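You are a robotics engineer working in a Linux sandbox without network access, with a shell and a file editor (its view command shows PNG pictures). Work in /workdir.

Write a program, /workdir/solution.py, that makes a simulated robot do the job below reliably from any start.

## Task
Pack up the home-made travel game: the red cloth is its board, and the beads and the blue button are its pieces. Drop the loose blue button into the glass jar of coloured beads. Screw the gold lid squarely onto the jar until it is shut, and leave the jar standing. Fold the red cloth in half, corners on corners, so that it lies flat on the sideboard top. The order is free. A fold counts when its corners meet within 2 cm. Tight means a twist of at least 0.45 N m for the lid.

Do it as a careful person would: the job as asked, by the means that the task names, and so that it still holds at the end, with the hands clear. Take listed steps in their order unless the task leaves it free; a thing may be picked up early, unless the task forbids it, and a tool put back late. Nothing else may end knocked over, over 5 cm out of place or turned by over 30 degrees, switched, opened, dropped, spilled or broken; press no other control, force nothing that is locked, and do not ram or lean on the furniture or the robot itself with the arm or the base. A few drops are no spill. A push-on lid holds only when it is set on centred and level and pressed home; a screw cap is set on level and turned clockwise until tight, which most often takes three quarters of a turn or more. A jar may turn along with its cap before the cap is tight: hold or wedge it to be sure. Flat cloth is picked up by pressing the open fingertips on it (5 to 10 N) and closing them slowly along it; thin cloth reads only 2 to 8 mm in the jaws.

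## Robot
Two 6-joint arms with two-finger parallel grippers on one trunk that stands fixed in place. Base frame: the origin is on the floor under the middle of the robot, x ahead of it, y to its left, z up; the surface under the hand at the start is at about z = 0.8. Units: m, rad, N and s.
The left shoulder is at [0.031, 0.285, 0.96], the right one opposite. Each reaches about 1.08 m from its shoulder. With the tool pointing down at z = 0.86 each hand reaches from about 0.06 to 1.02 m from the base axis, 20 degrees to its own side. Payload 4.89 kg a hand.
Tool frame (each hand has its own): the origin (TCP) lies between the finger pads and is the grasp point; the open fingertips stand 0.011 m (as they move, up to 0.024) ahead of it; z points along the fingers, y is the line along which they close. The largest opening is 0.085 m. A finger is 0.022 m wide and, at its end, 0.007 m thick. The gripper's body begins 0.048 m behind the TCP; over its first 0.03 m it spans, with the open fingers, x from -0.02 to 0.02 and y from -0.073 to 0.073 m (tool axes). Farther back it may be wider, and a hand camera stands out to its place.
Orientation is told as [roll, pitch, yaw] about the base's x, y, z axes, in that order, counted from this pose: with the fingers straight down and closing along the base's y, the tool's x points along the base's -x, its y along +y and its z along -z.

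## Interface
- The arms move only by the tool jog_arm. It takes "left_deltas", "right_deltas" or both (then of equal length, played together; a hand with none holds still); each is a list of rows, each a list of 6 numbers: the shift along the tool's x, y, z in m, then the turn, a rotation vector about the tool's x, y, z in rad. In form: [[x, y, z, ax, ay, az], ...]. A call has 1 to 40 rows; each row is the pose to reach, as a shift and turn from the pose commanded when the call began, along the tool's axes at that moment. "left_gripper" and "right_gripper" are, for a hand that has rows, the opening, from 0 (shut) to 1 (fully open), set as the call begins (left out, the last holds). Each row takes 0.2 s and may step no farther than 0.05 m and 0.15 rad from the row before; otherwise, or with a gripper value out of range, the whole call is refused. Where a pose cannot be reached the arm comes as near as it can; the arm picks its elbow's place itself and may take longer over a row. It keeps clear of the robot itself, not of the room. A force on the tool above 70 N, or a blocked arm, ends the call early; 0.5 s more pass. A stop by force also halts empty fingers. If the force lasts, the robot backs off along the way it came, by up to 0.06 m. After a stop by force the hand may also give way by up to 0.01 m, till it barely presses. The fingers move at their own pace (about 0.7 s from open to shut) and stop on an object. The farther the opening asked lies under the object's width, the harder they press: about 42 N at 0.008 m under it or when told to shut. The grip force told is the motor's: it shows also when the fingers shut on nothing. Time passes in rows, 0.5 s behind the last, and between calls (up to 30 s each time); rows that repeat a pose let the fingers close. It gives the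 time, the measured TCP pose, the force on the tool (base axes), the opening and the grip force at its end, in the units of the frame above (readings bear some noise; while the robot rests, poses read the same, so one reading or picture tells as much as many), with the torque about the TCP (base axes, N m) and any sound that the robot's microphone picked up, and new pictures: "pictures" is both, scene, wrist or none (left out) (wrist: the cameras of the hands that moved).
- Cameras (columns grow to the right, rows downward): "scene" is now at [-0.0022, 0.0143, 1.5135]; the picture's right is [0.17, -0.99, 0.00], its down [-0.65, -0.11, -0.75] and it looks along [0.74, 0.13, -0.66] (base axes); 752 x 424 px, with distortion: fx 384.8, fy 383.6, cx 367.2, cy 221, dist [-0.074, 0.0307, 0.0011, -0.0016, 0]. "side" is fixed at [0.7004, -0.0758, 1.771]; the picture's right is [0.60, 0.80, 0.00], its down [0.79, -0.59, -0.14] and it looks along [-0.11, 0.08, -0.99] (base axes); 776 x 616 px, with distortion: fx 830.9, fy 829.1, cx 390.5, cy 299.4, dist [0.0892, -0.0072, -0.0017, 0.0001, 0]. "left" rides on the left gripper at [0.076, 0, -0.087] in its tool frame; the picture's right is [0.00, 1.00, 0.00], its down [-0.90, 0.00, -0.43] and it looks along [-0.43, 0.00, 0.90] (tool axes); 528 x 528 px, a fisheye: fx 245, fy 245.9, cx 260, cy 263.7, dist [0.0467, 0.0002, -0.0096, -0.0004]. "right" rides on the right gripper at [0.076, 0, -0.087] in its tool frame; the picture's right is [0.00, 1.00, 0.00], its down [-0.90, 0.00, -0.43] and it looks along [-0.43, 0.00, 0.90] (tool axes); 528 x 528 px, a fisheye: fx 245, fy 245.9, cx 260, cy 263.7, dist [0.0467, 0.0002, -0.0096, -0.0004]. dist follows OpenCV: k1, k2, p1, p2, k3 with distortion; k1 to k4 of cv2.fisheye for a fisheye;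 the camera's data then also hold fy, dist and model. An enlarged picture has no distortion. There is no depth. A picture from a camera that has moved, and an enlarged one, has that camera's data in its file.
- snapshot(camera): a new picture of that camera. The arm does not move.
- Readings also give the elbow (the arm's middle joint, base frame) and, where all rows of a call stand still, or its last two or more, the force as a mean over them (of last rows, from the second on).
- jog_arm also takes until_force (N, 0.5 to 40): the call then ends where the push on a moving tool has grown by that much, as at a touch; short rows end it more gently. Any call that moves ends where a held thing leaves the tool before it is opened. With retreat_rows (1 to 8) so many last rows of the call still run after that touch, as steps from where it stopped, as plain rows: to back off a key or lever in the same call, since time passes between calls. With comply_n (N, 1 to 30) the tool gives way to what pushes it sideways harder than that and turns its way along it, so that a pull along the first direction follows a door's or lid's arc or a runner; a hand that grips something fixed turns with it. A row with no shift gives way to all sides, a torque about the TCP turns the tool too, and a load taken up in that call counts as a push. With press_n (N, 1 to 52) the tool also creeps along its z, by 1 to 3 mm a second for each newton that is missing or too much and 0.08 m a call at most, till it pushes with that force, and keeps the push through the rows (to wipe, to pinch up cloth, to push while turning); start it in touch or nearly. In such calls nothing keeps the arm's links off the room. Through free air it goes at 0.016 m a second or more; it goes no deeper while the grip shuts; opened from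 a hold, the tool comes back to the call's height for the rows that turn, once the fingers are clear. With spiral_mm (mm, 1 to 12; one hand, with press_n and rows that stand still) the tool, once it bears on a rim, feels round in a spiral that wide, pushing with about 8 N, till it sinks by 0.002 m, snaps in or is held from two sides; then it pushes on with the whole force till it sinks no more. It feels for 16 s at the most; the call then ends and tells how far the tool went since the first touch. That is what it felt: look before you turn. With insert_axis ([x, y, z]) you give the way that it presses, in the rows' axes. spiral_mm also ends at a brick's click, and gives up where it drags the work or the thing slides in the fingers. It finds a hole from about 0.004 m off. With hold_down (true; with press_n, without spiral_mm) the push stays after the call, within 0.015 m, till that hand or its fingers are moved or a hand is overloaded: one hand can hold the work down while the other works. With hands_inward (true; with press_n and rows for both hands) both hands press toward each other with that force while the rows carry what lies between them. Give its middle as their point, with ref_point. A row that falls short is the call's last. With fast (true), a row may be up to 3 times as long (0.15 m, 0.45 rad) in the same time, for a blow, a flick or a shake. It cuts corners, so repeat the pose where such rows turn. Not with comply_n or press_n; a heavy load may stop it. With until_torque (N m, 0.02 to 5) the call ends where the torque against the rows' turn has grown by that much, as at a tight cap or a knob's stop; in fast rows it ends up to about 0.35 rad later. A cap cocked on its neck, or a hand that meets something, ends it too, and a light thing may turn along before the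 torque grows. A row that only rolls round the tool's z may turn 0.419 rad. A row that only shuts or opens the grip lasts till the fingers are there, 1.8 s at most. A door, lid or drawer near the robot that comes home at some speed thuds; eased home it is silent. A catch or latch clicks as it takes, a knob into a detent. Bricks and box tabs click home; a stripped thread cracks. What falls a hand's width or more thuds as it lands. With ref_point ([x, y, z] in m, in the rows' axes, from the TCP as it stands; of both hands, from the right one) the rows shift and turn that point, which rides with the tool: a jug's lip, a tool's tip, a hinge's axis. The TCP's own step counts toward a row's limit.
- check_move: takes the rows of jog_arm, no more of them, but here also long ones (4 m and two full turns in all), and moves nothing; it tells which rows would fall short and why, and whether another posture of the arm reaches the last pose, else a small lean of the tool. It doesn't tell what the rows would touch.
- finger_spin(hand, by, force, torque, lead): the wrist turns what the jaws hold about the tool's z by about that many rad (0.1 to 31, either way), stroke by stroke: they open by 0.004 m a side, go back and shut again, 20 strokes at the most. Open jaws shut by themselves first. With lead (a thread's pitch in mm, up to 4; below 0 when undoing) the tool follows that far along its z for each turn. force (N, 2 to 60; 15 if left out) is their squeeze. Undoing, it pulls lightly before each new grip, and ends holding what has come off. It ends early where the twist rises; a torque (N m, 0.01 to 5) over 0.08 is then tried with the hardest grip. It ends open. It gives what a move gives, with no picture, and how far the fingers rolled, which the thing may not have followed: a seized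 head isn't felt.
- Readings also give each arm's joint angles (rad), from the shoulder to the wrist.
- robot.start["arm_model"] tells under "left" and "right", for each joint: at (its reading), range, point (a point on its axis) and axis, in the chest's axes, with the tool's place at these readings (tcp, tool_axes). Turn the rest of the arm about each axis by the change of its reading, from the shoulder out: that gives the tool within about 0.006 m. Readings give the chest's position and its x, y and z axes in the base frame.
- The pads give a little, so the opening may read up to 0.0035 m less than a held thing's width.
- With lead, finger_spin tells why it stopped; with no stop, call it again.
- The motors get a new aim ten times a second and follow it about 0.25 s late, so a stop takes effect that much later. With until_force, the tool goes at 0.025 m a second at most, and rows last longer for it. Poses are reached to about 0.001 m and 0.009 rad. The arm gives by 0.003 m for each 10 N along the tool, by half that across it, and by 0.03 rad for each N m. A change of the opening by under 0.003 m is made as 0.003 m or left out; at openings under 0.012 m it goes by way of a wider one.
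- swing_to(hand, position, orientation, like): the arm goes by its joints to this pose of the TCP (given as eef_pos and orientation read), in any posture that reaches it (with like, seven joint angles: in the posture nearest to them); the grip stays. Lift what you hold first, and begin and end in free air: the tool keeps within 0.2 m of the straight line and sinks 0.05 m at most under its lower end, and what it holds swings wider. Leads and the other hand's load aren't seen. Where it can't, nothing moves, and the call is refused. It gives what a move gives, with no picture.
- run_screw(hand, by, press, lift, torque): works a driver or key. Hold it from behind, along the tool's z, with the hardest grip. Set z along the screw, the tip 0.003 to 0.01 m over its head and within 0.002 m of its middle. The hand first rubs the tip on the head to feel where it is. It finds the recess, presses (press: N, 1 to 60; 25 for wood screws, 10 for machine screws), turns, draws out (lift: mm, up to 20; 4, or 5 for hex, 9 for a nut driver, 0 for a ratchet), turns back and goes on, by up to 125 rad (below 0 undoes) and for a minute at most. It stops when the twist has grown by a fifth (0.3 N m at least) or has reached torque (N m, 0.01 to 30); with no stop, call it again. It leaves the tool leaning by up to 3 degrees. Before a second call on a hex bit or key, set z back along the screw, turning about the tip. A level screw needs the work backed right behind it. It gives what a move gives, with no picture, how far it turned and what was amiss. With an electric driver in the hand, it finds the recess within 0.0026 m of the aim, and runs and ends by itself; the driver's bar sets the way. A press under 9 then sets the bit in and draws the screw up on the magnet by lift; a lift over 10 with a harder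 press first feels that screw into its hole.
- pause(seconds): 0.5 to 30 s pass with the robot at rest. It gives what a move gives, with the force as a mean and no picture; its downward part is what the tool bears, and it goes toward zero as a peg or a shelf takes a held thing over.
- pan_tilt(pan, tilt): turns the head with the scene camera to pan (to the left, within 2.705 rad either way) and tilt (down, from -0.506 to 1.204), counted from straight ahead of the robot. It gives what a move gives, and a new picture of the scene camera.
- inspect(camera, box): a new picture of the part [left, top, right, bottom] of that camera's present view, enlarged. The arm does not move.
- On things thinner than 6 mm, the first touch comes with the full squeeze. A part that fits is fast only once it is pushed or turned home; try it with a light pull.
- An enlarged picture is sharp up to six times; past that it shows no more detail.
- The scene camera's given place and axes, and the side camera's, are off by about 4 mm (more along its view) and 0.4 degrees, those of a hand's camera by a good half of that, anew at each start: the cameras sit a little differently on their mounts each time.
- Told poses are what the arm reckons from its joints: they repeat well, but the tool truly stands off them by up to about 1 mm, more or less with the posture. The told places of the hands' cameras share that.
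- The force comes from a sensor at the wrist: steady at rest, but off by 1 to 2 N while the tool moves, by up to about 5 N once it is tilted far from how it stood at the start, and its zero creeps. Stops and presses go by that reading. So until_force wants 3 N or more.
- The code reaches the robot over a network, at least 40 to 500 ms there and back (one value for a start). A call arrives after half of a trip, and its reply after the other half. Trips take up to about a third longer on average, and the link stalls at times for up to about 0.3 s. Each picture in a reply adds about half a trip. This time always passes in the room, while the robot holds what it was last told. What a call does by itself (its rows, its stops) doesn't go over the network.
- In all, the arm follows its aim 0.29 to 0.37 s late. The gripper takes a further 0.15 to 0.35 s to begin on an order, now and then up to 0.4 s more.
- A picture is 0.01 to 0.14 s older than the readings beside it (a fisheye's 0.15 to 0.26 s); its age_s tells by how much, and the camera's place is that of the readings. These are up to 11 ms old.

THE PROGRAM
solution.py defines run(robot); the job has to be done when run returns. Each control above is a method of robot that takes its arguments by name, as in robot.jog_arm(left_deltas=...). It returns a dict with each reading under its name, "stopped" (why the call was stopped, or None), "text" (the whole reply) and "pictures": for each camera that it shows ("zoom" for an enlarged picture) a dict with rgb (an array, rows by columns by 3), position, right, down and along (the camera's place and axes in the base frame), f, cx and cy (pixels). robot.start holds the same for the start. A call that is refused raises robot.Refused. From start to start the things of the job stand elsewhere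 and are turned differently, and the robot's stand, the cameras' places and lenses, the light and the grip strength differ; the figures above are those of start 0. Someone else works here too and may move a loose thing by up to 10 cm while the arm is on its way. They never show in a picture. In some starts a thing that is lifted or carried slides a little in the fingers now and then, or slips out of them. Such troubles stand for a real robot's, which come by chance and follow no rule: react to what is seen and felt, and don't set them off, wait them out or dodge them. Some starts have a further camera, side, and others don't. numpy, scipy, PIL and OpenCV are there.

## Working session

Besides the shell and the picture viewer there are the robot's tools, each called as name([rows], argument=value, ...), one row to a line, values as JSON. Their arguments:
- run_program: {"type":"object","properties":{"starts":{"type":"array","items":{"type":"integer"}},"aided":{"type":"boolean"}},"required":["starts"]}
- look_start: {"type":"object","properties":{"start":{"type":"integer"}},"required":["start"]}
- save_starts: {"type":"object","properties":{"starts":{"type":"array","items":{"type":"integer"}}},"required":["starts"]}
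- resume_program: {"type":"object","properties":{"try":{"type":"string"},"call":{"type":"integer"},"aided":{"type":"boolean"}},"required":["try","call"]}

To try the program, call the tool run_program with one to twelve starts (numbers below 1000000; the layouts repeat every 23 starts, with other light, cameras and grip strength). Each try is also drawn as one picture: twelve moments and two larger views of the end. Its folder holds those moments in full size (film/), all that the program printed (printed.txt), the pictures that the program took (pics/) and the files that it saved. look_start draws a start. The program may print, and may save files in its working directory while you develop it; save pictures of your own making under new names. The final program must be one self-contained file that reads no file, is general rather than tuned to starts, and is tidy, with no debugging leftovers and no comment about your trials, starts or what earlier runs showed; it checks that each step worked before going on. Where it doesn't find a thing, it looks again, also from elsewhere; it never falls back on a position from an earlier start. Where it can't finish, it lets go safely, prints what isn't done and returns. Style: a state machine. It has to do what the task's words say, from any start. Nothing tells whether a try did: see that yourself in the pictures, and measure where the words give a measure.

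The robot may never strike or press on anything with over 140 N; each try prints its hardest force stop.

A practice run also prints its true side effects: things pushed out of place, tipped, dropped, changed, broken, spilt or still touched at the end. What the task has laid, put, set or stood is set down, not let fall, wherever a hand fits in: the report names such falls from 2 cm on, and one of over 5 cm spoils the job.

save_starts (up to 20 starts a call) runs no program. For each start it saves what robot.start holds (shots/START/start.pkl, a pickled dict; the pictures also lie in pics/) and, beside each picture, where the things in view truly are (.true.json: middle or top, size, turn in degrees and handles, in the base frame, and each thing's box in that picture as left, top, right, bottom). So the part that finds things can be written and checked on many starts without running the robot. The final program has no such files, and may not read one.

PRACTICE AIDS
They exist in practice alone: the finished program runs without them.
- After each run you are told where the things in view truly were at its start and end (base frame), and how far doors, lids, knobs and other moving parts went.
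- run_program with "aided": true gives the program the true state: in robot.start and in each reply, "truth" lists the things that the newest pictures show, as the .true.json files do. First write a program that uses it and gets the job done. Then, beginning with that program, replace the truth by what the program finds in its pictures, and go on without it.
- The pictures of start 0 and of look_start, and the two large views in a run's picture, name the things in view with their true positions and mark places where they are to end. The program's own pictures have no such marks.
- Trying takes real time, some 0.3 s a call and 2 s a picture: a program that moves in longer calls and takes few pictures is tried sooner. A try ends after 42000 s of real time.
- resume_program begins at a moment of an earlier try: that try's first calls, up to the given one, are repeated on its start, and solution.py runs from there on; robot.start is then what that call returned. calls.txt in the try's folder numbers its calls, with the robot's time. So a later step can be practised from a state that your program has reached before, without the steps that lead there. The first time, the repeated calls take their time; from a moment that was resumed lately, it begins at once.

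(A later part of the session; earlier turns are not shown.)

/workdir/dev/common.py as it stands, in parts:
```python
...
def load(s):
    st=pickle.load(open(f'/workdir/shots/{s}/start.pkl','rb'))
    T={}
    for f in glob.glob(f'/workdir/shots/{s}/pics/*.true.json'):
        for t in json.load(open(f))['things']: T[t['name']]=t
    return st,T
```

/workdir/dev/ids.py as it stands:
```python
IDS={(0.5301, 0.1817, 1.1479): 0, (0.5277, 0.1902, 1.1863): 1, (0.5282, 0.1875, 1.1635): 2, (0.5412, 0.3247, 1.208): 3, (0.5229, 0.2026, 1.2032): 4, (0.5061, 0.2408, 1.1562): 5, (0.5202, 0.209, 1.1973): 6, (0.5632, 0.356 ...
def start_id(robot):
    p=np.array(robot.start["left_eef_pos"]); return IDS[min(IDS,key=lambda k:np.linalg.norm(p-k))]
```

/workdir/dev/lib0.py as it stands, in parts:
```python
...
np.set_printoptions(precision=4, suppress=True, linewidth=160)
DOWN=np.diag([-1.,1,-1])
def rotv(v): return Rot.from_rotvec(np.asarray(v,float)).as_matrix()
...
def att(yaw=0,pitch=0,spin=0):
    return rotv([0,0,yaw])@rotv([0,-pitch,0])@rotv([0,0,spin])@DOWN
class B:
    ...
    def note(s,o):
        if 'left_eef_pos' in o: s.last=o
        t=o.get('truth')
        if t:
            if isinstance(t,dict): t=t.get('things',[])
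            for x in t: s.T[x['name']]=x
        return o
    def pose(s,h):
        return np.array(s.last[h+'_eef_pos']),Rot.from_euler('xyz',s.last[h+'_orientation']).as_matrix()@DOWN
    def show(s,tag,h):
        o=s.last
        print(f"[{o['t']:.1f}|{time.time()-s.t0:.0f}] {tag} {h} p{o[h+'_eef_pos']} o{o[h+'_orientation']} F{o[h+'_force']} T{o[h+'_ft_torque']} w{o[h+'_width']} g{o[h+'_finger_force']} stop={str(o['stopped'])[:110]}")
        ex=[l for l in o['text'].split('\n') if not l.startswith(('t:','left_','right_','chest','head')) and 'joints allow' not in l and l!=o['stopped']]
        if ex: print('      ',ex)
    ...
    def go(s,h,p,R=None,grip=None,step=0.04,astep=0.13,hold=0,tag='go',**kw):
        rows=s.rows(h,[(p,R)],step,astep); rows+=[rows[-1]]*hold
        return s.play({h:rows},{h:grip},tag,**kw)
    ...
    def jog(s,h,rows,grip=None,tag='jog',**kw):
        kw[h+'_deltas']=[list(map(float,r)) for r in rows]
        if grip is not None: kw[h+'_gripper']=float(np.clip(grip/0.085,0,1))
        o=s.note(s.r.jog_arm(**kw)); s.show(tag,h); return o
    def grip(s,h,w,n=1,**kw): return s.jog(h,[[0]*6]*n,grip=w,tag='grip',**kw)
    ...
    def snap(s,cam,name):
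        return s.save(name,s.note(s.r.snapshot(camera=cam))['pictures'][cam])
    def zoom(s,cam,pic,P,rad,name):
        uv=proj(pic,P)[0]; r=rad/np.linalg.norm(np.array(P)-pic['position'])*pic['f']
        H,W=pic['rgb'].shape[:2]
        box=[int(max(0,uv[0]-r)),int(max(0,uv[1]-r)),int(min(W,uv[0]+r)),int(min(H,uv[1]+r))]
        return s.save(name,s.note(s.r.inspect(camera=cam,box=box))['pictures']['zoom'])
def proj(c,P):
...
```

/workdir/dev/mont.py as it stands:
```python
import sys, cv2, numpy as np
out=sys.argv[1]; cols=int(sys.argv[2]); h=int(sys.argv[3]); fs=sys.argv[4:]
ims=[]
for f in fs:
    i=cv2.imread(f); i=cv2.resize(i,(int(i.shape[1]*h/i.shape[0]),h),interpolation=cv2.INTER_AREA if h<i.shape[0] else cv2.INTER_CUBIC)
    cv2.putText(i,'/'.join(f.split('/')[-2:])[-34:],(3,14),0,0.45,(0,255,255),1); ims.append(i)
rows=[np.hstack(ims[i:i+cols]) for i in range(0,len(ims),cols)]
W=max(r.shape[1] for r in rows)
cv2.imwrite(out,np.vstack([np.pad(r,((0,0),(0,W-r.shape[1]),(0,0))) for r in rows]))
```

View /workdir/dev/m.png

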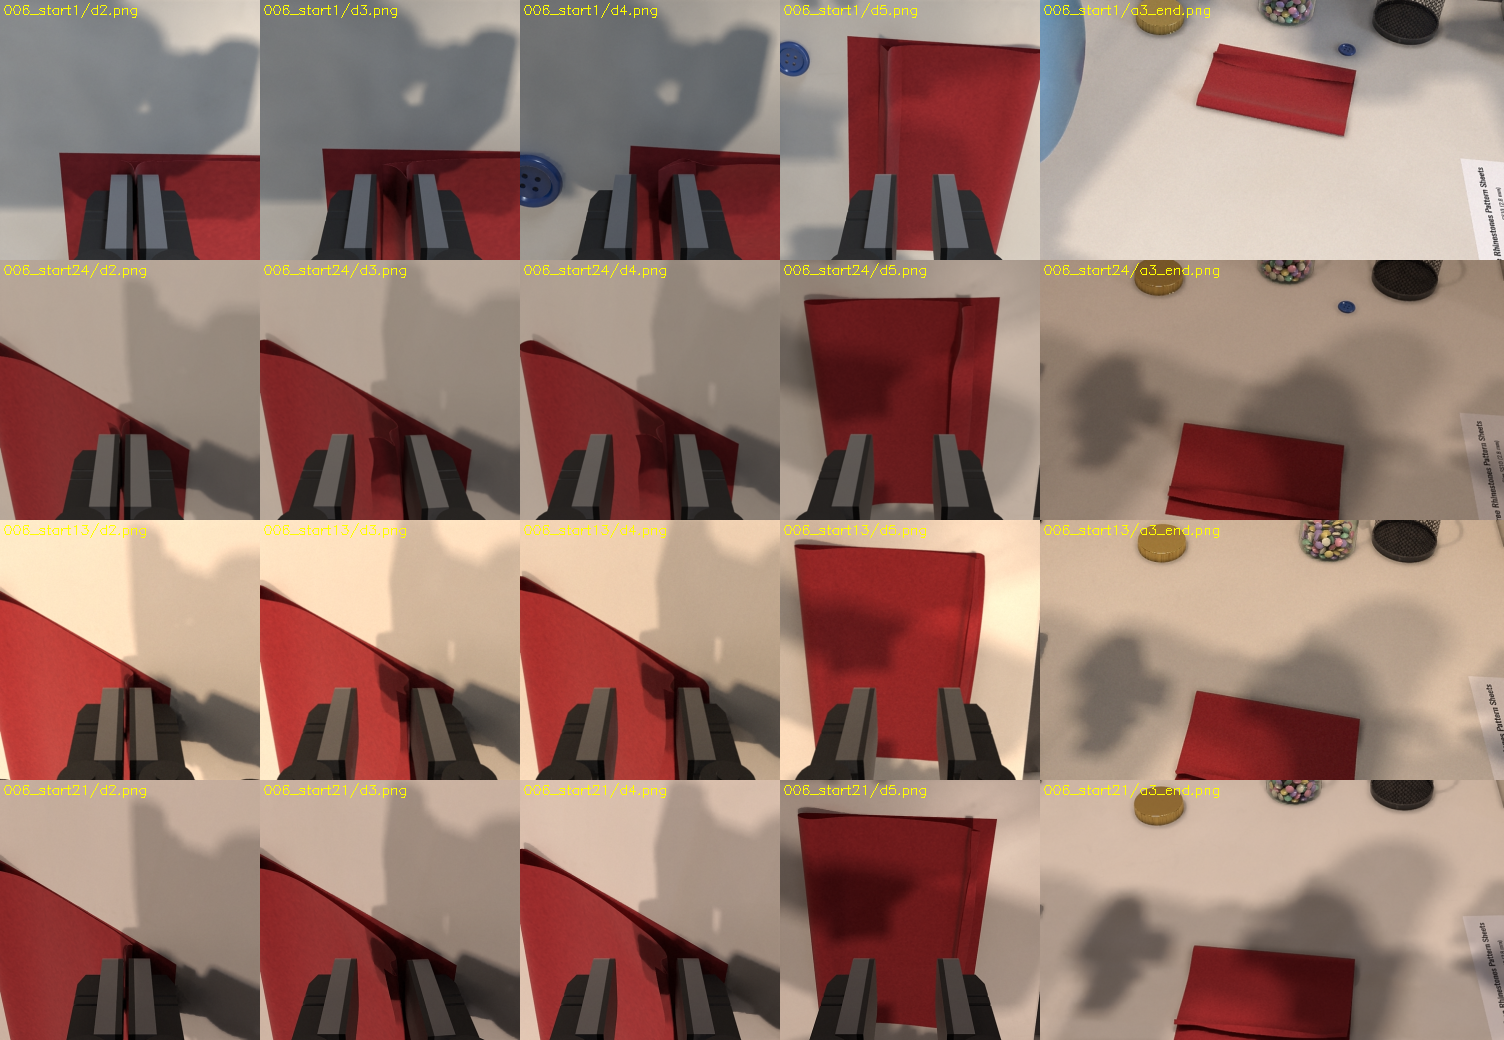

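```bash
cd /workdir/dev; python3 - <<'E'
from lib0 import *
ims=[]
J=np.array([0.814,0.03,0]); Ld=np.array([0.82,0.13,0])
a=np.linspace(0,2*np.pi,60)
for nm in ('a_jar','f_jarz'):
    d=pickle.load(open(f'../runs/003_start0/{nm}.pkl','rb'));c=d['pic']; im=cv2.resize(c['rgb'],None,fx=2,fy=2,interpolation=cv2.INTER_CUBIC)
    for C,r,z,col in ((J,0.036,0.8,(255,0,0)),(J,0.036,0.88,(0,255,0)),(J,0.030,0.893,(0,0,255)),(J,0.0275,0.908,(0,255,255)),(Ld,0.0305,0.815,(0,0,255)),(Ld,0.0305,0.8,(255,0,0))):
        for u in proj(c,C+np.c_[r*np.cos(a),r*np.sin(a),a*0+z]): cv2.circle(im,tuple(np.round(u*2+0.5).astype(int)),1,col,-1)
    ims.append(im[100:800,450:1200] if nm=='a_jar' else im[60:760,220:1056])
cv2.imwrite('m.png',np.hstack(ims)[...,::-1])
E
python3 - <<'E'
s=open('/workdir/dev/lib0.py').read()
s=s.replace("DOWN=np.diag","import builtins\ndef print(*a): builtins.print(*a,file=open('log.txt','a'))\nDOWN=np.diag")
open('/workdir/dev/lib0.py','w').write(s)
E
cat > e5.py <<'E'
def run(robot):
    b=B(robot); T=b.T; sc=robot.start['pictures']['scene']
    Z=np.array([0,0,1.]); k=[0]
    def look(tag,P):
        k[0]+=1
        b.zoom('scene',sc,P,0.13,f'a{k[0]}_{tag}')
        for n in ('bead jar','lid','button'):
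            if n in T: print('   ',tag,n,T[n]['centre'],T[n].get('yaw'),T[n].get('tilt'),T[n].get('foot_top_z'),{a:x for a,x in T[n].items() if a not in('name','centre','yaw','tilt','foot_top_z','box','size')})
    jar=np.array(T['bead jar']['centre'])*[1,1,0]; lid=np.array([0.87,0.13,0]); btn=np.array(T['button']['centre'])*[1,1,0]
    spot=np.array([0.60,0.16,0])
    h='left'; R=att(-0.35,0.35); off=Z*0.901-R[:,2]*0.008
    b.go(h,jar+off-R[:,2]*0.06,R,grip=0.085); b.snap(h,'j1'); jar=np.array(T['bead jar']['centre'])*[1,1,0]
    b.go(h,jar+off,R,step=0.01,until_force=5); b.snap(h,'j2')
    b.grip(h,0.0); b.snap(h,'j3')
    b.go(h,jar+off+Z*0.03,R,step=0.01,hold=3); look('lift',jar+Z*0.88)
    b.go(h,spot+off+Z*0.03,R,step=0.03)
    b.go(h,spot+off-Z*0.005,R,step=0.004,until_force=4)
    b.grip(h,0.085); b.go(h,spot+off+Z*0.08,R); b.snap(h,'j4'); spot=np.array(T['bead jar']['centre'])*[1,1,0]
    b.go(h,[0.5,0.28,1.15],att(0))
    h='right'; R=att(0.3,0.15); tipo=-R[:,2]*0.0238
    b.go(h,btn+Z*0.98,R,grip=0.036); b.snap(h,'b1'); btn=np.array(T['button']['centre'])*[1,1,0]
    b.go(h,btn+Z*0.815+tipo,R); b.snap(h,'b2')
    b.go(h,btn+Z*0.79+tipo,R,step=0.003,until_force=4)
    p=b.pose(h)[0]; b.go(h,p+Z*0.0012,R); b.grip(h,0.0); b.snap(h,'b3')
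    b.go(h,p+Z*0.15,R); b.snap(h,'b4')
    R=att(0.8); b.go(h,spot+Z*0.97,R); b.go(h,spot+Z*0.905,R,step=0.01,until_force=4); look('in',spot+Z*0.88)
    b.grip(h,0.027,n=3); b.go(h,spot+Z*0.97,R); p=b.snap(h,'b5')
    b.go(h,spot+Z*0.97-R[:,0]*0.076,R); p=b.snap(h,'b6'); b.zoom(h,p,spot+Z*0.86,0.05,'b7'); look('drop',spot+Z*0.88)
    # holder
    pit=np.radians(76); d=spot[:2]-[0.06,-0.42]; az=np.arctan2(d[1],d[0])-np.arcsin((0.127+0.2423*np.sin(pit))/np.hypot(*d))+np.pi/2
    R=att(az,pit,np.pi); hp=spot+Z*0.845; hz=R[:,2]*[1,1,0]
    b.go(h,hp-hz*0.12+Z*0.15,att(0)); b.go(h,hp-hz*0.12+Z*0.15,att(az,0,np.pi)); b.go(h,hp-hz*0.1+Z*0.02,R,grip=0.085); print(b.last['right_joint angles']); b.snap(h,'h1')
    b.go(h,hp-hz*0.003,R,step=0.01,until_force=5); b.snap(h,'h2'); b.grip(h,0.0); look('hold',spot+Z*0.88); spot=np.array(T['bead jar']['centre'])*[1,1,0]
    h='left'; R=att(0)
    b.go(h,[0.55,0.15,1.1],R); b.go(h,lid+Z*1.0,R); b.go(h,lid+Z*0.88,R); b.snap(h,'l1'); lid=np.array(T['lid']['centre'])*[1,1,0]
    b.go(h,lid+Z*0.8215,R); b.snap(h,'l2'); b.grip(h,0); b.snap(h,'l3'); b.go(h,lid+Z*0.96,R); b.snap(h,'l4')
    R=att(0.3); b.go(h,spot+Z*0.96,R); b.snap(h,'l5'); b.go(h,spot+Z*0.936,R); b.snap(h,'l6'); b.snap('right','h3'); look('over',spot+Z*0.88)
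    b.go(h,spot+Z*0.9,R,step=0.003,until_force=5); b.snap('right','h4'); look('on',spot+Z*0.88)
    b.jog(h,[[0]*6]*3,press_n=8)
    for i in range(8):
        o=b.jog(h,[[0,0,0,0,0,0.1*j] for j in range(1,16)],press_n=8,until_torque=0.6); b.snap('right',f'h5{i}'); look('turn',spot+Z*0.88); b.show('holder','right')
        if o['stopped']: break
        b.grip(h,0.075); p=b.pose(h)[0]; b.go(h,p,R); b.grip(h,0)
    b.note(robot.pause(seconds=0.5)); b.show('pause',h); b.show('pause','right')
    b.grip(h,0.085); p,R=b.pose(h); b.go(h,p+Z*0.1,R); b.snap(h,'l7')
    b.grip('right',0.085); p,R=b.pose('right'); b.go('right',p-R[:,2]*0.1,R); b.snap('right','h6'); look('end',spot+Z*0.88)
E
cat lib0.py ids.py e5.py > ../solution.py
```

```text
(no output)
```

View /workdir/dev/m.png

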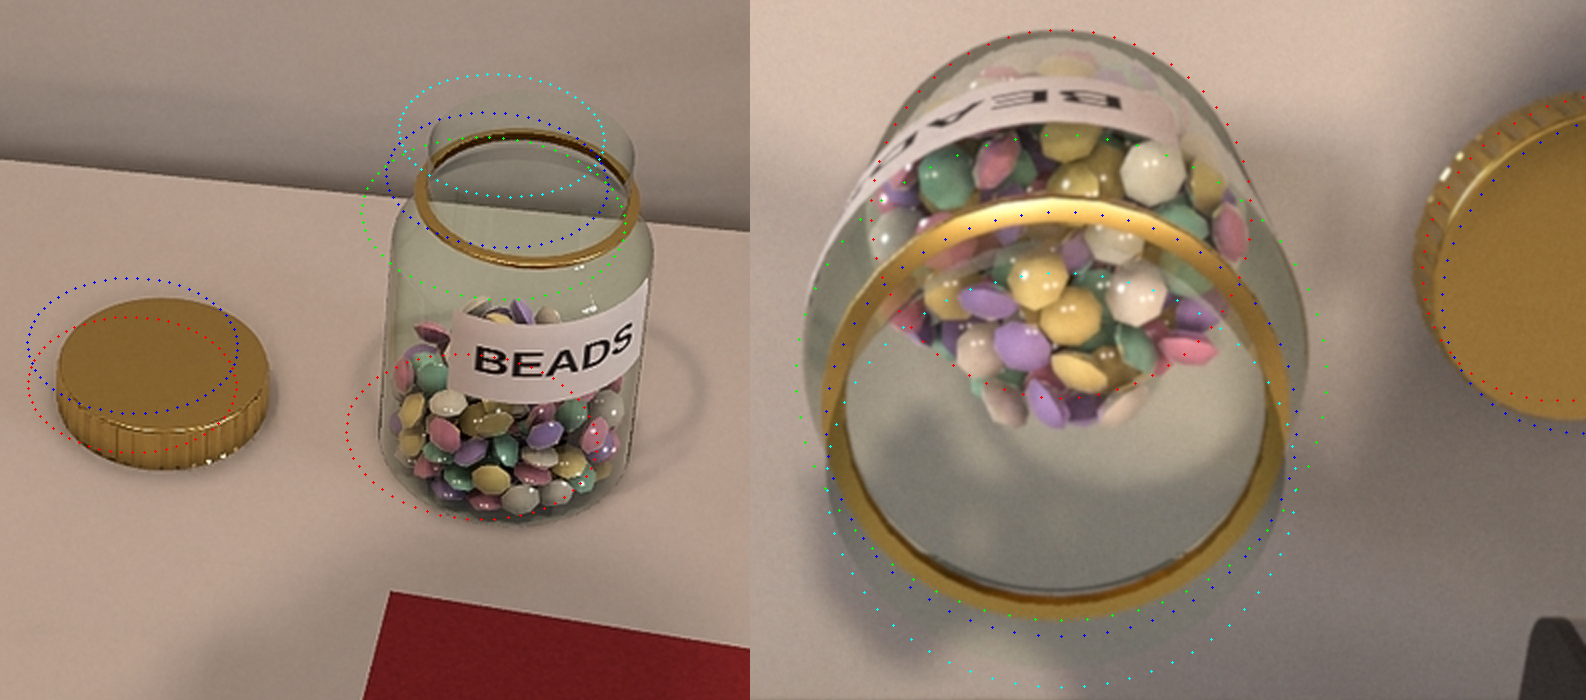

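run_program(starts=[1], aided=true)

```text
start 1: the program ran to its end; ended at 127 s after 85 calls; force stops 3, the hardest at 109 N; side effects: organiser was pushed out of place; picture: runs/007_start1/film.png
truly, at the start (base frame, m): button middle [0.847, -0.107, 0.802], turned -113.0 degrees; bead jar middle [0.914, -0.029, 0.854], turned -109.0 degrees; red patch middle [0.67, -0.02, 0.8], its own corners [[0.539, -0.096, 0.8], [0.789, -0.114, 0.8], [0.801, 0.056, 0.8], [0.551, 0.073, 0.8]], 100% lying open; sideboard top top [0.72, 0.15, 0.8], turned -90.0 degrees; press dial middle [0.511, 0.29, 0.85], turned to 0.0 degrees (shut 0.0, open 270.0); heart pattern middle [0.585, -0.38, 0.8], its own corners [[0.475, -0.235, 0.8], [0.485, -0.532, 0.8], [0.695, -0.525, 0.8], [0.685, -0.228, 0.8]], 100% lying open; press power key middle [0.518, 0.355, 0.832], slid to -0.0 (shut 0.0, open 0.002); press platen middle [0.687, 0.57, 1.048], turned to 55.0 degrees (shut 0.0, open 55.0)
truly, at the end (base frame, m): button middle [0.847, -0.107, 0.802], turned -113.0 degrees; bead jar middle [0.705, 0.093, 0.854], turned 160.0 degrees; red patch middle [0.673, -0.019, 0.8], its own corners [[0.541, -0.092, 0.8], [0.79, -0.114, 0.8], [0.804, 0.056, 0.8], [0.557, 0.077, 0.8]], 100% lying open; sideboard top top [0.72, 0.15, 0.8], turned -90.0 degrees; pen pot middle [0.91, -0.18, 0.849], turned -90.0 degrees; lid middle [0.735, 0.279, 0.816], turned -47.0 degrees; press dial middle [0.511, 0.29, 0.85], turned to 0.0 degrees (shut 0.0, open 270.0); press power key middle [0.518, 0.355, 0.832], slid to -0.0 (shut 0.0, open 0.002); heat press cord middle [0.858, 0.303, 0.813]; top sideboard drawer middle [0.646, 0.15, 0.627], slid to 0.0 (shut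 0.0, open 0.408); heart pattern middle [0.585, -0.38, 0.8], its own corners [[0.475, -0.235, 0.8], [0.485, -0.532, 0.8], [0.695, -0.525, 0.8], [0.685, -0.228, 0.8]], 100% lying open; heat press plug middle [0.988, 0.28, 0.9], turned -90.0 degrees; heat press middle [0.673, 0.485, 0.867], turned -90.0 degrees; pot lid middle [0.882, -0.419, 0.83], turned -86.0 degrees
truly, parts that move: press dial turns from 0 (shut) to 270 (open) degrees: 0 at the start, 0 to 0 on the way, 0 at the end; press power key slides from 0 (shut) to 2 (open) mm: -0 at the start, -0 to -0 on the way, -0 at the end; press platen turns from 0 (shut) to 55 (open) degrees: 55 at the start, 55 to 55 on the way, 55 at the end; small buttons drawer slides from 0 (shut) to 90 (open) mm: 0 at the start, 0 to 0 on the way, 0 at the end; small stones drawer slides from 0 (shut) to 90 (open) mm: 0 at the start, 0 to 0 on the way, 0 at the end; small thread drawer slides from 0 (shut) to 90 (open) mm: 0 at the start, 0 to 0 on the way, 0 at the end; top sideboard drawer slides from 0 (shut) to 408 (open) mm: 0 at the start, 0 to 0 on the way, 0 at the end; small spares drawer slides from 0 (shut) to 90 (open) mm: 0 at the start, 0 to 0 on the way, 0 at the end
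```

```bash
cd /workdir/runs/007_start1; sed -e 's/ T\[[^]]*\]//' -e 's/stop=None//' -e 's/the force on the tool changed by as much.*/TOUCH/' log.txt | grep -v "^ *\['stops so far: .'\]" | head -42 | cut -c1-210
```

```text
[3.2|2] go left p[0.8909, -0.0209, 0.9653] o[0.0, -0.351, -0.349] F[-0.3, 0.1, 0.2] w0.0852 g0.0 
[7.0|6] go left p[0.9119, -0.0277, 0.9078] o[0.0, -0.351, -0.349] F[-0.4, 0.0, 0.1] w0.0852 g0.1 
[9.8|9] grip left p[0.9118, -0.028, 0.9113] o[0.003, -0.354, -0.349] F[-0.7, -0.2, 5.5] w0.0552 g40.9 
[12.3|12] go left p[0.9126, -0.0277, 0.9349] o[0.0, -0.349, -0.349] F[0.1, -0.6, -3.0] w0.0552 g40.6 
    lift bead jar [0.915, -0.03, 0.878] -109.0 1 [0.823, 0.932] {}
    lift lid [0.87, 0.13, 0.807] -90.0 0 [0.8, 0.815] {}
    lift button [0.847, -0.107, 0.802] -113.0 0 [0.8, 0.804] {}
[16.2|19] go left p[0.5977, 0.1616, 0.94] o[-0.005, -0.345, -0.356] F[0.4, 0.1, -3.5] w0.0552 g39.6 
[19.0|23] go left p[0.5981, 0.1612, 0.9119] o[0.0, -0.353, -0.349] F[0.6, -0.7, -3.0] w0.0552 g41.1 stop=stopped in row 10 (left hand): TOUCH
[20.5|24] grip left p[0.598, 0.1612, 0.912] o[-0.002, -0.353, -0.349] F[0.8, -0.4, -0.6] w0.0852 g0.1 
[21.8|25] go left p[0.5973, 0.1613, 0.9883] o[0.003, -0.344, -0.349] F[0.4, -0.4, -0.6] w0.0852 g0.1 
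[24.4|28] go left p[0.4994, 0.2794, 1.1496] o[0.0, -0.007, 0.0] F[-0.4, -0.2, 0.5] w0.0852 g0.1 
[27.3|30] go right p[0.8471, -0.1067, 0.9798] o[0.003, -0.15, 0.302] F[-0.6, 0.3, 0.4] w0.036 g0.0 
[30.1|35] go right p[0.8656, -0.3273, 0.8904] o[-0.106, -0.147, 0.311] F[-1.4, 4.1, 1.3] w0.036 g0.0 stop=stopped in row 8 (right hand): the force on the tool passed its limit at 109 N (the readings are from af
       ['stops so far: 1, the hardest at 109 N']
[31.8|41] go right p[0.8653, -0.3272, 0.8909] o[-0.096, -0.148, 0.313] F[-0.8, 4.9, 2.8] w0.036 g0.0 stop=stopped in row 3 (right hand): TOUCH
       ['stops so far: 1, the hardest at 109 N']
[32.9|45] go right p[0.8648, -0.3251, 0.8955] o[-0.005, -0.156, 0.293] F[-4.3, 9.5, 8.4] w0.0356 g0.0 
       ['stops so far: 1, the hardest at 109 N']
[34.4|48] grip right p[0.866, -0.3275, 0.8921] o[0.014, -0.148, 0.299] F[-0.3, 0.3, 0.1] w0.0 g33.0 
       ['stops so far: 1, the hardest at 109 N']
[36.5|50] go right p[0.8643, -0.3275, 1.0404] o[0.004, -0.148, 0.298] F[-0.3, -0.2, -0.6] w0.0 g32.5 
       ['stops so far: 1, the hardest at 109 N']
[40.6|55] go right p[0.6024, 0.1595, 0.9691] o[-0.005, 0.0, 0.799] F[-0.3, 0.1, 0.2] w0.0 g32.3 
       ['stops so far: 1, the hardest at 109 N']
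[44.0|58] go right p[0.6011, 0.1594, 0.9048] o[0.003, -0.004, 0.801] F[-0.5, 0.1, 0.4] w0.0 g33.1 
       ['stops so far: 1, the hardest at 109 N']
    in bead jar [0.601, 0.159, 0.854] -109.0 0 [0.8, 0.908] {}
    in lid [0.87, 0.13, 0.807] -90.0 0 [0.8, 0.815] {}
    in button [0.847, -0.107, 0.802] -113.0 0 [0.8, 0.804] {}
[46.7|62] grip right p[0.6014, 0.159, 0.9055] o[0.002, -0.004, 0.801] F[-0.4, 0.4, 2.0] w0.0244 g0.0 
       ['stops so far: 1, the hardest at 109 N']
[48.0|63] go right p[0.601, 0.1589, 0.9682] o[0.002, -0.002, 0.801] F[0.3, -0.4, -3.3] w0.0256 g0.1 
       ['stops so far: 1, the hardest at 109 N']
[49.6|66] go right p[0.6534, 0.2137, 0.97] o[-0.007, 0.005, 0.801] F[-0.2, -0.1, -3.3] w0.0256 g0.0 
       ['stops so far: 1, the hardest at 109 N']
    drop bead jar [0.655, 0.214, 0.918] -109.0 1 [0.863, 0.973] {}
    drop lid [0.87, 0.13, 0.807] -90.0 0 [0.8, 0.815] {}
    drop button [0.847, -0.107, 0.802] -113.0 0 [0.8, 0.804] {}
[53.0|71] go right p[0.6403, 0.0492, 0.9944] o[0.007, 0.002, -0.002] F[-0.4, 0.0, -2.8] w0.0256 g0.3 
       ['stops so far: 1, the hardest at 109 N']
[55.9|75] go right p[0.6405, 0.0497, 0.9948] o[-0.002, 0.0, -1.231] F[-0.1, 0.2, -2.8] w0.0256 g0.0 
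```

View /workdir/runs/007_start1/film.png

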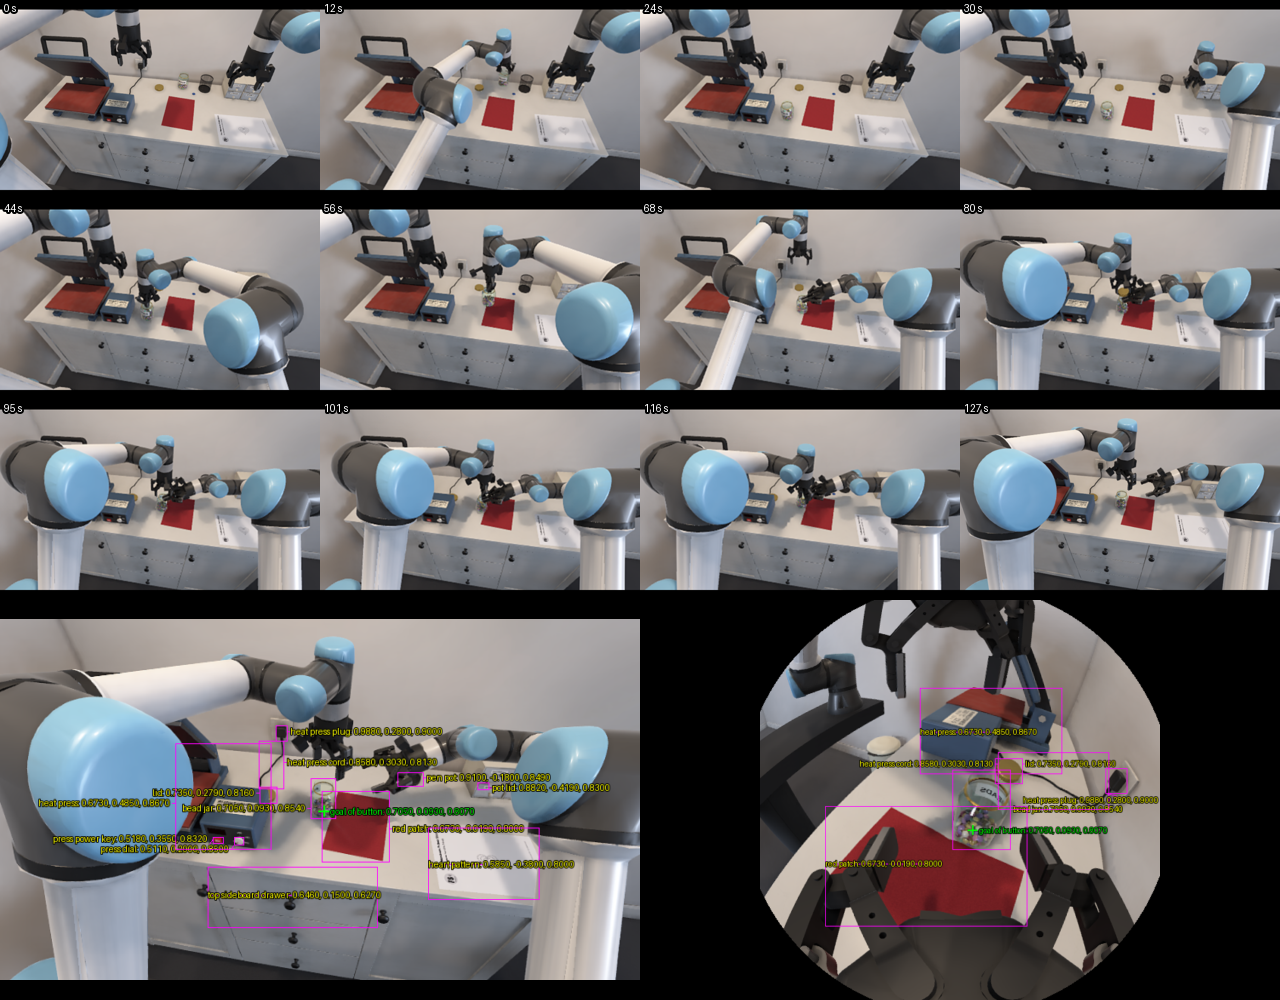

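```bash
cd /workdir/dev; python3 - <<'E'
import pickle
print(pickle.load(open('../runs/007_start1/b1.pkl','rb'))['T']['button'])
s=open('lib0.py').read()
s=s.replace("for x in t: s.T[x['name']]=x","for x in t:\n                if x['name']!='button' or 0.0205<x['size'][0]<0.0225: s.T[x['name']]=x")
s=s.replace("and l!=o['stopped']]","and l!=o['stopped'] and 'stops so far' not in l]")
open('lib0.py','w').write(s)
s=open('e5.py').read()
s=s.replace("off=Z*0.901","off=Z*0.905").replace("spot+Z*0.905,R,step=0.01","spot+Z*0.927,R,step=0.01")
open('e5.py','w').write(s)
E
cat > lg.sh <<'E'
sed -e 's/stop=None//' -e 's/the force on the tool changed by as much.*/TOUCH/' "$@" | cut -c1-200
E
cat lib0.py ids.py e5.py > ../solution.py
```

```text
{'name': 'button', 'centre': [0.872, -0.379, 0.872], 'size': [0.022, 0.021, 0.004], 'yaw': -50.0, 'tilt': 0, 'foot_top_z': [0.87, 0.874]}
```

```bash
cd /workdir/dev; sed -i "s/0.0205<x\['size'\]\[0\]<0.0225/not (x['centre'][1]<-0.25 and 0.865<x['centre'][2]<0.88)/" lib0.py; cat lib0.py ids.py e5.py > ../solution.py; grep -n "0.865" ../solution.py
```

```text
20:                if x['name']!='button' or not (x['centre'][1]<-0.25 and 0.865<x['centre'][2]<0.88): s.T[x['name']]=x
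```

run_program(starts=[1], aided=true)

```text
start 1: the program ran to its end; ended at 151 s after 97 calls; force stops 0; side effects: bead jar was pushed out of place; picture: runs/008_start1/film.png
truly, at the start (base frame, m): button middle [0.847, -0.107, 0.802], turned -113.0 degrees; bead jar middle [0.914, -0.029, 0.854], turned -109.0 degrees; red patch middle [0.67, -0.02, 0.8], its own corners [[0.539, -0.096, 0.8], [0.789, -0.114, 0.8], [0.801, 0.056, 0.8], [0.551, 0.073, 0.8]], 100% lying open; sideboard top top [0.72, 0.15, 0.8], turned -90.0 degrees; press dial middle [0.511, 0.29, 0.85], turned to 0.0 degrees (shut 0.0, open 270.0); heart pattern middle [0.585, -0.38, 0.8], its own corners [[0.475, -0.235, 0.8], [0.485, -0.532, 0.8], [0.695, -0.525, 0.8], [0.685, -0.228, 0.8]], 100% lying open; press power key middle [0.518, 0.355, 0.832], slid to -0.0 (shut 0.0, open 0.002); press platen middle [0.687, 0.57, 1.048], turned to 55.0 degrees (shut 0.0, open 55.0)
truly, at the end (base frame, m): button middle [0.586, 0.173, 0.834], turned -86.0 degrees; bead jar middle [0.602, 0.171, 0.854], turned -115.0 degrees; red patch middle [0.67, -0.02, 0.8], its own corners [[0.539, -0.096, 0.8], [0.789, -0.114, 0.8], [0.801, 0.056, 0.8], [0.551, 0.073, 0.8]], 100% lying open; sideboard top top [0.72, 0.15, 0.8], turned -90.0 degrees; lid middle [0.602, 0.171, 0.904], turned 22.0 degrees; press dial middle [0.511, 0.29, 0.85], turned to 0.0 degrees (shut 0.0, open 270.0); top sideboard drawer middle [0.646, 0.15, 0.627], slid to 0.0 (shut 0.0, open 0.408); press power key middle [0.518, 0.355, 0.832], slid to -0.0 (shut 0.0, open 0.002); heat press cord middle [0.858, 0.303, 0.813]; heat press middle [0.673, 0.485, 0.867], turned -90.0 degrees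; pen pot middle [0.91, -0.18, 0.849], turned -90.0 degrees; heat press plug middle [0.988, 0.28, 0.9], turned -90.0 degrees; press platen middle [0.687, 0.57, 1.048], turned to 55.0 degrees (shut 0.0, open 55.0)
truly, parts that move: press dial turns from 0 (shut) to 270 (open) degrees: 0 at the start, 0 to 0 on the way, 0 at the end; press power key slides from 0 (shut) to 2 (open) mm: -0 at the start, -0 to -0 on the way, -0 at the end; press platen turns from 0 (shut) to 55 (open) degrees: 55 at the start, 55 to 55 on the way, 55 at the end; small buttons drawer slides from 0 (shut) to 90 (open) mm: 0 at the start, 0 to 0 on the way, 0 at the end; small stones drawer slides from 0 (shut) to 90 (open) mm: 0 at the start, 0 to 0 on the way, 0 at the end; small thread drawer slides from 0 (shut) to 90 (open) mm: 0 at the start, 0 to 0 on the way, 0 at the end; top sideboard drawer slides from 0 (shut) to 408 (open) mm: 0 at the start, 0 to 0 on the way, 0 at the end; small spares drawer slides from 0 (shut) to 90 (open) mm: 0 at the start, 0 to 0 on the way, 0 at the end
```

```bash
cd /workdir/runs/008_start1; sh ../../dev/lg.sh log.txt | tail -n +14 | grep -v -E "(turn|hold|over|on) button|(in|drop|hold) lid|turn bead"; grep "turn bead" log.txt
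```

```text
[29.5|33] go right p[0.844, -0.1086, 0.8389] o[0.002, -0.15, 0.298] F[-0.5, -0.1, 0.7] T[0.02, -0.05, 0.01] w0.0368 g0.0 
[32.2|36] go right p[0.8444, -0.1084, 0.8237] o[0.0, -0.15, 0.298] F[-0.8, 0.1, 1.6] T[-0.03, -0.13, 0.01] w0.0368 g0.4 stop=stopped in row 8 (right hand): TOUCH
[33.3|36] go right p[0.8441, -0.1074, 0.8246] o[0.0, -0.15, 0.307] F[-1.0, 0.0, 0.3] T[0.01, -0.17, 0.0] w0.0368 g0.1 
[35.0|38] grip right p[0.8443, -0.1083, 0.8249] o[0.0, -0.15, 0.307] F[-0.8, 0.2, 0.5] T[-0.05, -0.14, -0.01] w0.0216 g40.6 
[37.0|41] go right p[0.8429, -0.1076, 0.973] o[0.0, -0.152, 0.298] F[-0.5, 0.0, -0.1] T[0.01, -0.08, -0.03] w0.0216 g40.9 
[40.3|46] go right p[0.6005, 0.1601, 0.9693] o[0.0, -0.002, 0.799] F[-0.2, -0.1, -0.3] T[0.03, -0.05, -0.02] w0.0216 g40.7 
[42.9|49] go right p[0.6001, 0.1596, 0.9269] o[-0.007, 0.004, 0.799] F[0.0, 0.1, 0.0] T[-0.03, -0.02, 0.01] w0.0216 g40.7 
    in bead jar [0.6, 0.16, 0.854] -109.0 0 [0.8, 0.908] {}
    in button [0.6, 0.159, 0.904] -84.0 9 [0.9, 0.908] {}
[45.2|53] grip right p[0.6001, 0.1595, 0.9271] o[-0.007, 0.004, 0.799] F[-0.3, 0.3, 0.0] T[-0.06, -0.06, 0.02] w0.0268 g0.1 
[46.5|54] go right p[0.5999, 0.16, 0.97] o[0.0, -0.002, 0.799] F[-0.9, 0.1, -0.5] T[-0.01, -0.12, -0.01] w0.0268 g0.0 
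[48.1|57] go right p[0.6527, 0.2147, 0.9707] o[0.0, 0.0, 0.799] F[-0.3, -0.3, -0.3] T[0.04, -0.07, 0.0] w0.0268 g0.0 
    drop bead jar [0.6, 0.159, 0.854] -109.0 0 [0.8, 0.908] {}
    drop button [0.579, 0.159, 0.839] -68.0 144 [0.829, 0.848] {}
[51.5|62] go right p[0.6409, 0.0503, 0.9939] o[0.005, 0.009, 0.005] F[0.0, 0.1, 0.3] T[-0.03, 0.01, 0.0] w0.0268 g0.1 
[54.4|65] go right p[0.6396, 0.0507, 0.9956] o[0.005, -0.007, -1.227] F[-0.7, -0.1, 0.4] T[0.01, -0.1, 0.0] w0.0268 g0.1 
[57.5|68] go right p[0.6321, 0.0687, 0.8645] o[-0.01, 1.33, -1.232] F[0.8, 2.2, -1.4] T[0.08, 0.17, 0.29] w0.0852 g0.2 
[0.199, 0.85, 0.0, 1.466, 1.765, 0.284, 1.005]
[62.6|75] go right p[0.6013, 0.1569, 0.8448] o[-0.01, 1.326, -1.23] F[1.0, 1.5, -1.9] T[0.17, 0.19, 0.28] w0.0852 g0.2 
[65.3|79] grip right p[0.6013, 0.1568, 0.8448] o[-0.01, 1.328, -1.23] F[0.6, 1.1, -1.7] T[0.14, 0.18, 0.28] w0.0704 g39.9 
    hold bead jar [0.601, 0.16, 0.854] -109.0 0 [0.8, 0.908] {}
[67.4|83] go left p[0.5497, 0.1494, 1.0992] o[0.004, 0.002, -0.002] F[0.0, -0.5, -0.3] T[0.06, 0.01, 0.01] w0.0852 g0.1 
[70.2|87] go left p[0.8699, 0.1305, 1.0008] o[0.002, 0.0, -0.002] F[-0.5, 0.2, -0.5] T[-0.03, -0.1, 0.0] w0.0852 g0.0 
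[71.9|90] go left p[0.8707, 0.1297, 0.8803] o[-0.007, 0.003, 0.007] F[-0.1, -0.2, 0.1] T[0.04, -0.02, 0.0] w0.0852 g0.1 
[73.6|93] go left p[0.8699, 0.1304, 0.8207] o[0.003, -0.005, -0.001] F[-0.8, 0.4, -0.3] T[-0.06, -0.12, 0.0] w0.0852 g0.1 
[76.4|98] grip left p[0.8699, 0.1305, 0.8212] o[0.003, -0.005, -0.001] F[-0.7, 0.4, -0.1] T[-0.05, -0.11, -0.01] w0.0612 g40.4 
[78.4|102] go left p[0.8695, 0.1301, 0.9593] o[0.002, 0.0, -0.002] F[0.1, 0.4, -0.6] T[-0.06, -0.01, -0.02] w0.0612 g40.2 
[81.1|108] go left p[0.6017, 0.1597, 0.9605] o[-0.004, 0.003, 0.3] F[0.3, 0.5, 0.4] T[-0.05, 0.02, -0.02] w0.0612 g40.3 
[82.6|111] go left p[0.6009, 0.1602, 0.9366] o[0.002, -0.002, 0.3] F[-0.4, 0.5, 0.4] T[-0.07, -0.06, 0.0] w0.0612 g40.6 
    over bead jar [0.6, 0.16, 0.854] -109.0 0 [0.8, 0.908] {}
    over lid [0.601, 0.16, 0.923] -73.0 0 [0.915, 0.93] {}
[86.1|119] go left p[0.6008, 0.1599, 0.9208] o[0.002, -0.004, 0.3] F[-0.3, -0.1, 0.8] T[0.04, -0.03, 0.0] w0.0612 g40.2 stop=stopped in row 8 (left hand): TOUCH
    on bead jar [0.601, 0.16, 0.854] -109.0 0 [0.8, 0.908] {}
    on lid [0.601, 0.16, 0.907] -73.0 0 [0.899, 0.915] {}
[88.4|124] jog left p[0.6008, 0.1599, 0.9208] o[0.002, -0.004, 0.3] F[-1.9, 0.5, 9.4] T[0.0, 0.08, -0.01] w0.0612 g40.5 
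[92.2|132] jog left p[0.6007, 0.1599, 0.9199] o[0.002, -0.003, -1.194] F[-2.2, 1.3, 7.0] T[-0.11, -0.07, 0.05] w0.0612 g40.9 
    turn lid [0.601, 0.16, 0.906] -158.0 0 [0.899, 0.914] {}
[92.2|135] holder right p[0.6013, 0.1569, 0.8447] o[-0.007, 1.327, -1.229] F[3.5, 2.0, -1.7] T[-0.04, 0.25, 0.29] w0.0704 g40.4 
[95.0|138] grip left p[0.6007, 0.1599, 0.9199] o[0.002, -0.003, -1.196] F[0.0, 1.0, -0.2] T[-0.14, -0.01, -0.01] w0.0752 g0.0 
[98.3|144] go left p[0.5957, 0.1567, 0.9213] o[-0.017, -0.021, 0.253] F[-24.4, -3.3, 13.0] T[-0.54, -1.2, -1.55] w0.0756 g2.9 
[100.6|148] grip left p[0.5955, 0.1546, 0.9241] o[-0.022, -0.026, 0.25] F[-25.9, -10.6, 17.8] T[-0.42, -1.18, -1.65] w0.0612 g40.1 
[104.5|157] jog left p[0.6, 0.1614, 0.9194] o[-0.024, 0.009, -1.192] F[-4.2, 3.6, 4.1] T[-0.15, 0.69, 0.19] w0.0592 g35.1 
    turn lid [0.606, 0.146, 0.908] 120.0 14 [0.892, 0.925] {}
[104.5|159] holder right p[0.6032, 0.1565, 0.8494] o[0.103, 1.339, -1.124] F[6.2, 2.3, 6.6] T[0.69, -0.25, 0.23] w0.0692 g36.3 
[107.8|165] grip left p[0.6001, 0.1623, 0.9196] o[-0.033, 0.007, -1.187] F[0.3, 0.2, 0.3] T[-0.03, 0.03, 0.0] w0.0748 g0.0 
[111.1|172] go left p[0.5956, 0.1567, 0.9208] o[-0.01, -0.056, 0.241] F[-23.2, -7.8, 8.2] T[-0.08, -0.95, -1.57] w0.0756 g3.4 
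[113.2|176] grip left p[0.5951, 0.1538, 0.9205] o[-0.016, -0.047, 0.245] F[-22.9, -16.2, 7.3] T[-0.03, -0.88, -1.33] w0.0612 g40.6 
[117.1|185] jog left p[0.5999, 0.1604, 0.9174] o[0.003, -0.007, -1.201] F[-3.1, 0.8, 4.0] T[-0.31, 0.79, 0.27] w0.0596 g34.7 
    turn lid [0.605, 0.145, 0.908] 74.0 16 [0.889, 0.926] {}
[117.1|188] holder right p[0.6021, 0.1575, 0.8494] o[0.11, 1.335, -1.121] F[1.9, 5.1, 6.5] T[0.55, -0.4, 0.03] w0.0692 g36.3 
[120.1|193] grip left p[0.5998, 0.1605, 0.9176] o[0.007, -0.004, -1.206] F[-0.4, 0.2, 0.4] T[-0.03, -0.07, -0.01] w0.0752 g0.1 
[123.4|199] go left p[0.5956, 0.156, 0.9185] o[-0.007, -0.044, 0.246] F[-23.7, -7.6, 8.5] T[-0.18, -1.03, -1.6] w0.076 g3.4 
[126.0|204] grip left p[0.5946, 0.1539, 0.9172] o[-0.002, -0.031, 0.257] F[-24.9, -16.8, 7.3] T[0.05, -0.65, -1.13] w0.0608 g40.5 
[129.9|213] jog left p[0.6001, 0.1605, 0.9171] o[-0.002, 0.0, -1.195] F[-2.2, 2.2, 4.8] T[-0.28, 0.67, 0.24] w0.0596 g38.0 
    turn lid [0.606, 0.145, 0.907] 43.0 15 [0.89, 0.925] {}
[129.9|215] holder right p[0.6027, 0.1562, 0.8485] o[0.112, 1.334, -1.117] F[2.9, 2.4, 4.0] T[0.58, -0.47, 0.05] w0.0692 g36.9 
[133.0|220] grip left p[0.6002, 0.1613, 0.9172] o[-0.005, -0.005, -1.19] F[0.1, -0.5, -0.3] T[0.08, 0.01, -0.01] w0.0752 g0.1 
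[136.3|226] go left p[0.5954, 0.1566, 0.9184] o[-0.004, -0.051, 0.237] F[-22.4, -7.5, 8.3] T[-0.15, -0.93, -1.54] w0.0764 g4.0 
[138.6|231] grip left p[0.5945, 0.1535, 0.9164] o[-0.005, -0.031, 0.251] F[-21.5, -17.1, 4.5] T[-0.06, -0.24, -0.78] w0.0612 g40.4 
[142.2|238] jog left p[0.5981, 0.1599, 0.9165] o[0.011, 0.0, -0.836] F[-2.2, 1.3, 1.2] T[0.04, -0.08, -0.06] w0.0592 g33.7 stop=stopped in row 12 (left hand): the torque grew by the amount asked; the 
    turn lid [0.61, 0.147, 0.907] 22.0 14 [0.892, 0.922] {}
[142.2|240] holder right p[0.6047, 0.156, 0.8475] o[-0.033, 1.337, -1.269] F[3.5, 0.6, -2.9] T[0.23, 0.37, 0.47] w0.0692 g37.1 stop=stopped in row 12 (left hand): the torque grew by the amount asked; 
[144.2|242] pause left p[0.5982, 0.1598, 0.9165] o[0.011, 0.0, -0.838] F[-2.2, 1.2, 0.7] T[0.05, -0.1, -0.06] w0.0592 g33.9 
[144.2|242] pause right p[0.6047, 0.1559, 0.8476] o[-0.035, 1.339, -1.27] F[4.1, 0.5, -2.6] T[0.21, 0.39, 0.5] w0.0692 g36.9 
[145.7|245] grip left p[0.5982, 0.1598, 0.9164] o[0.011, 0.0, -0.838] F[-0.4, -0.1, -0.1] T[0.03, -0.07, -0.01] w0.0852 g0.0 
[147.2|247] go left p[0.5985, 0.1598, 1.0163] o[0.012, 0.0, -0.838] F[0.1, -0.4, -0.3] T[0.07, 0.0, -0.03] w0.0852 g0.1 
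[149.1|251] grip right p[0.6045, 0.1561, 0.8475] o[-0.023, 1.335, -1.26] F[1.4, 1.9, -2.2] T[0.18, 0.24, 0.35] w0.0852 g0.0 
[150.7|253] go right p[0.6363, 0.0637, 0.8713] o[-0.019, 1.339, -1.258] F[0.9, 1.1, -2.2] T[0.22, 0.21, 0.24] w0.0852 g0.0 
    end bead jar [0.602, 0.171, 0.854] -115.0 0 [0.8, 0.908] {}
    end lid [0.602, 0.171, 0.904] 22.0 0 [0.897, 0.912] {}
    end button [0.586, 0.173, 0.834] -86.0 158 [0.827, 0.841] {}
    turn bead jar [0.601, 0.16, 0.854] -109.0 0 [0.8, 0.908] {}
    turn bead jar [0.603, 0.157, 0.859] -115.0 14 [0.794, 0.923] {}
    turn bead jar [0.602, 0.159, 0.859] -116.0 16 [0.793, 0.925] {}
    turn bead jar [0.602, 0.158, 0.859] -116.0 15 [0.794, 0.924] {}
    turn bead jar [0.604, 0.158, 0.859] -117.0 14 [0.794, 0.923] {}
```

```bash
cd /workdir/runs/008_start1; python3 /workdir/dev/mont.py /workdir/dev/m.png 5 320 j1.png j2.png b1.png b2.png b4.png b6.png b7.png h1.png h2.png l1.png l2.png l4.png l6.png h4.png l7.png
```

```text
(no output)
```

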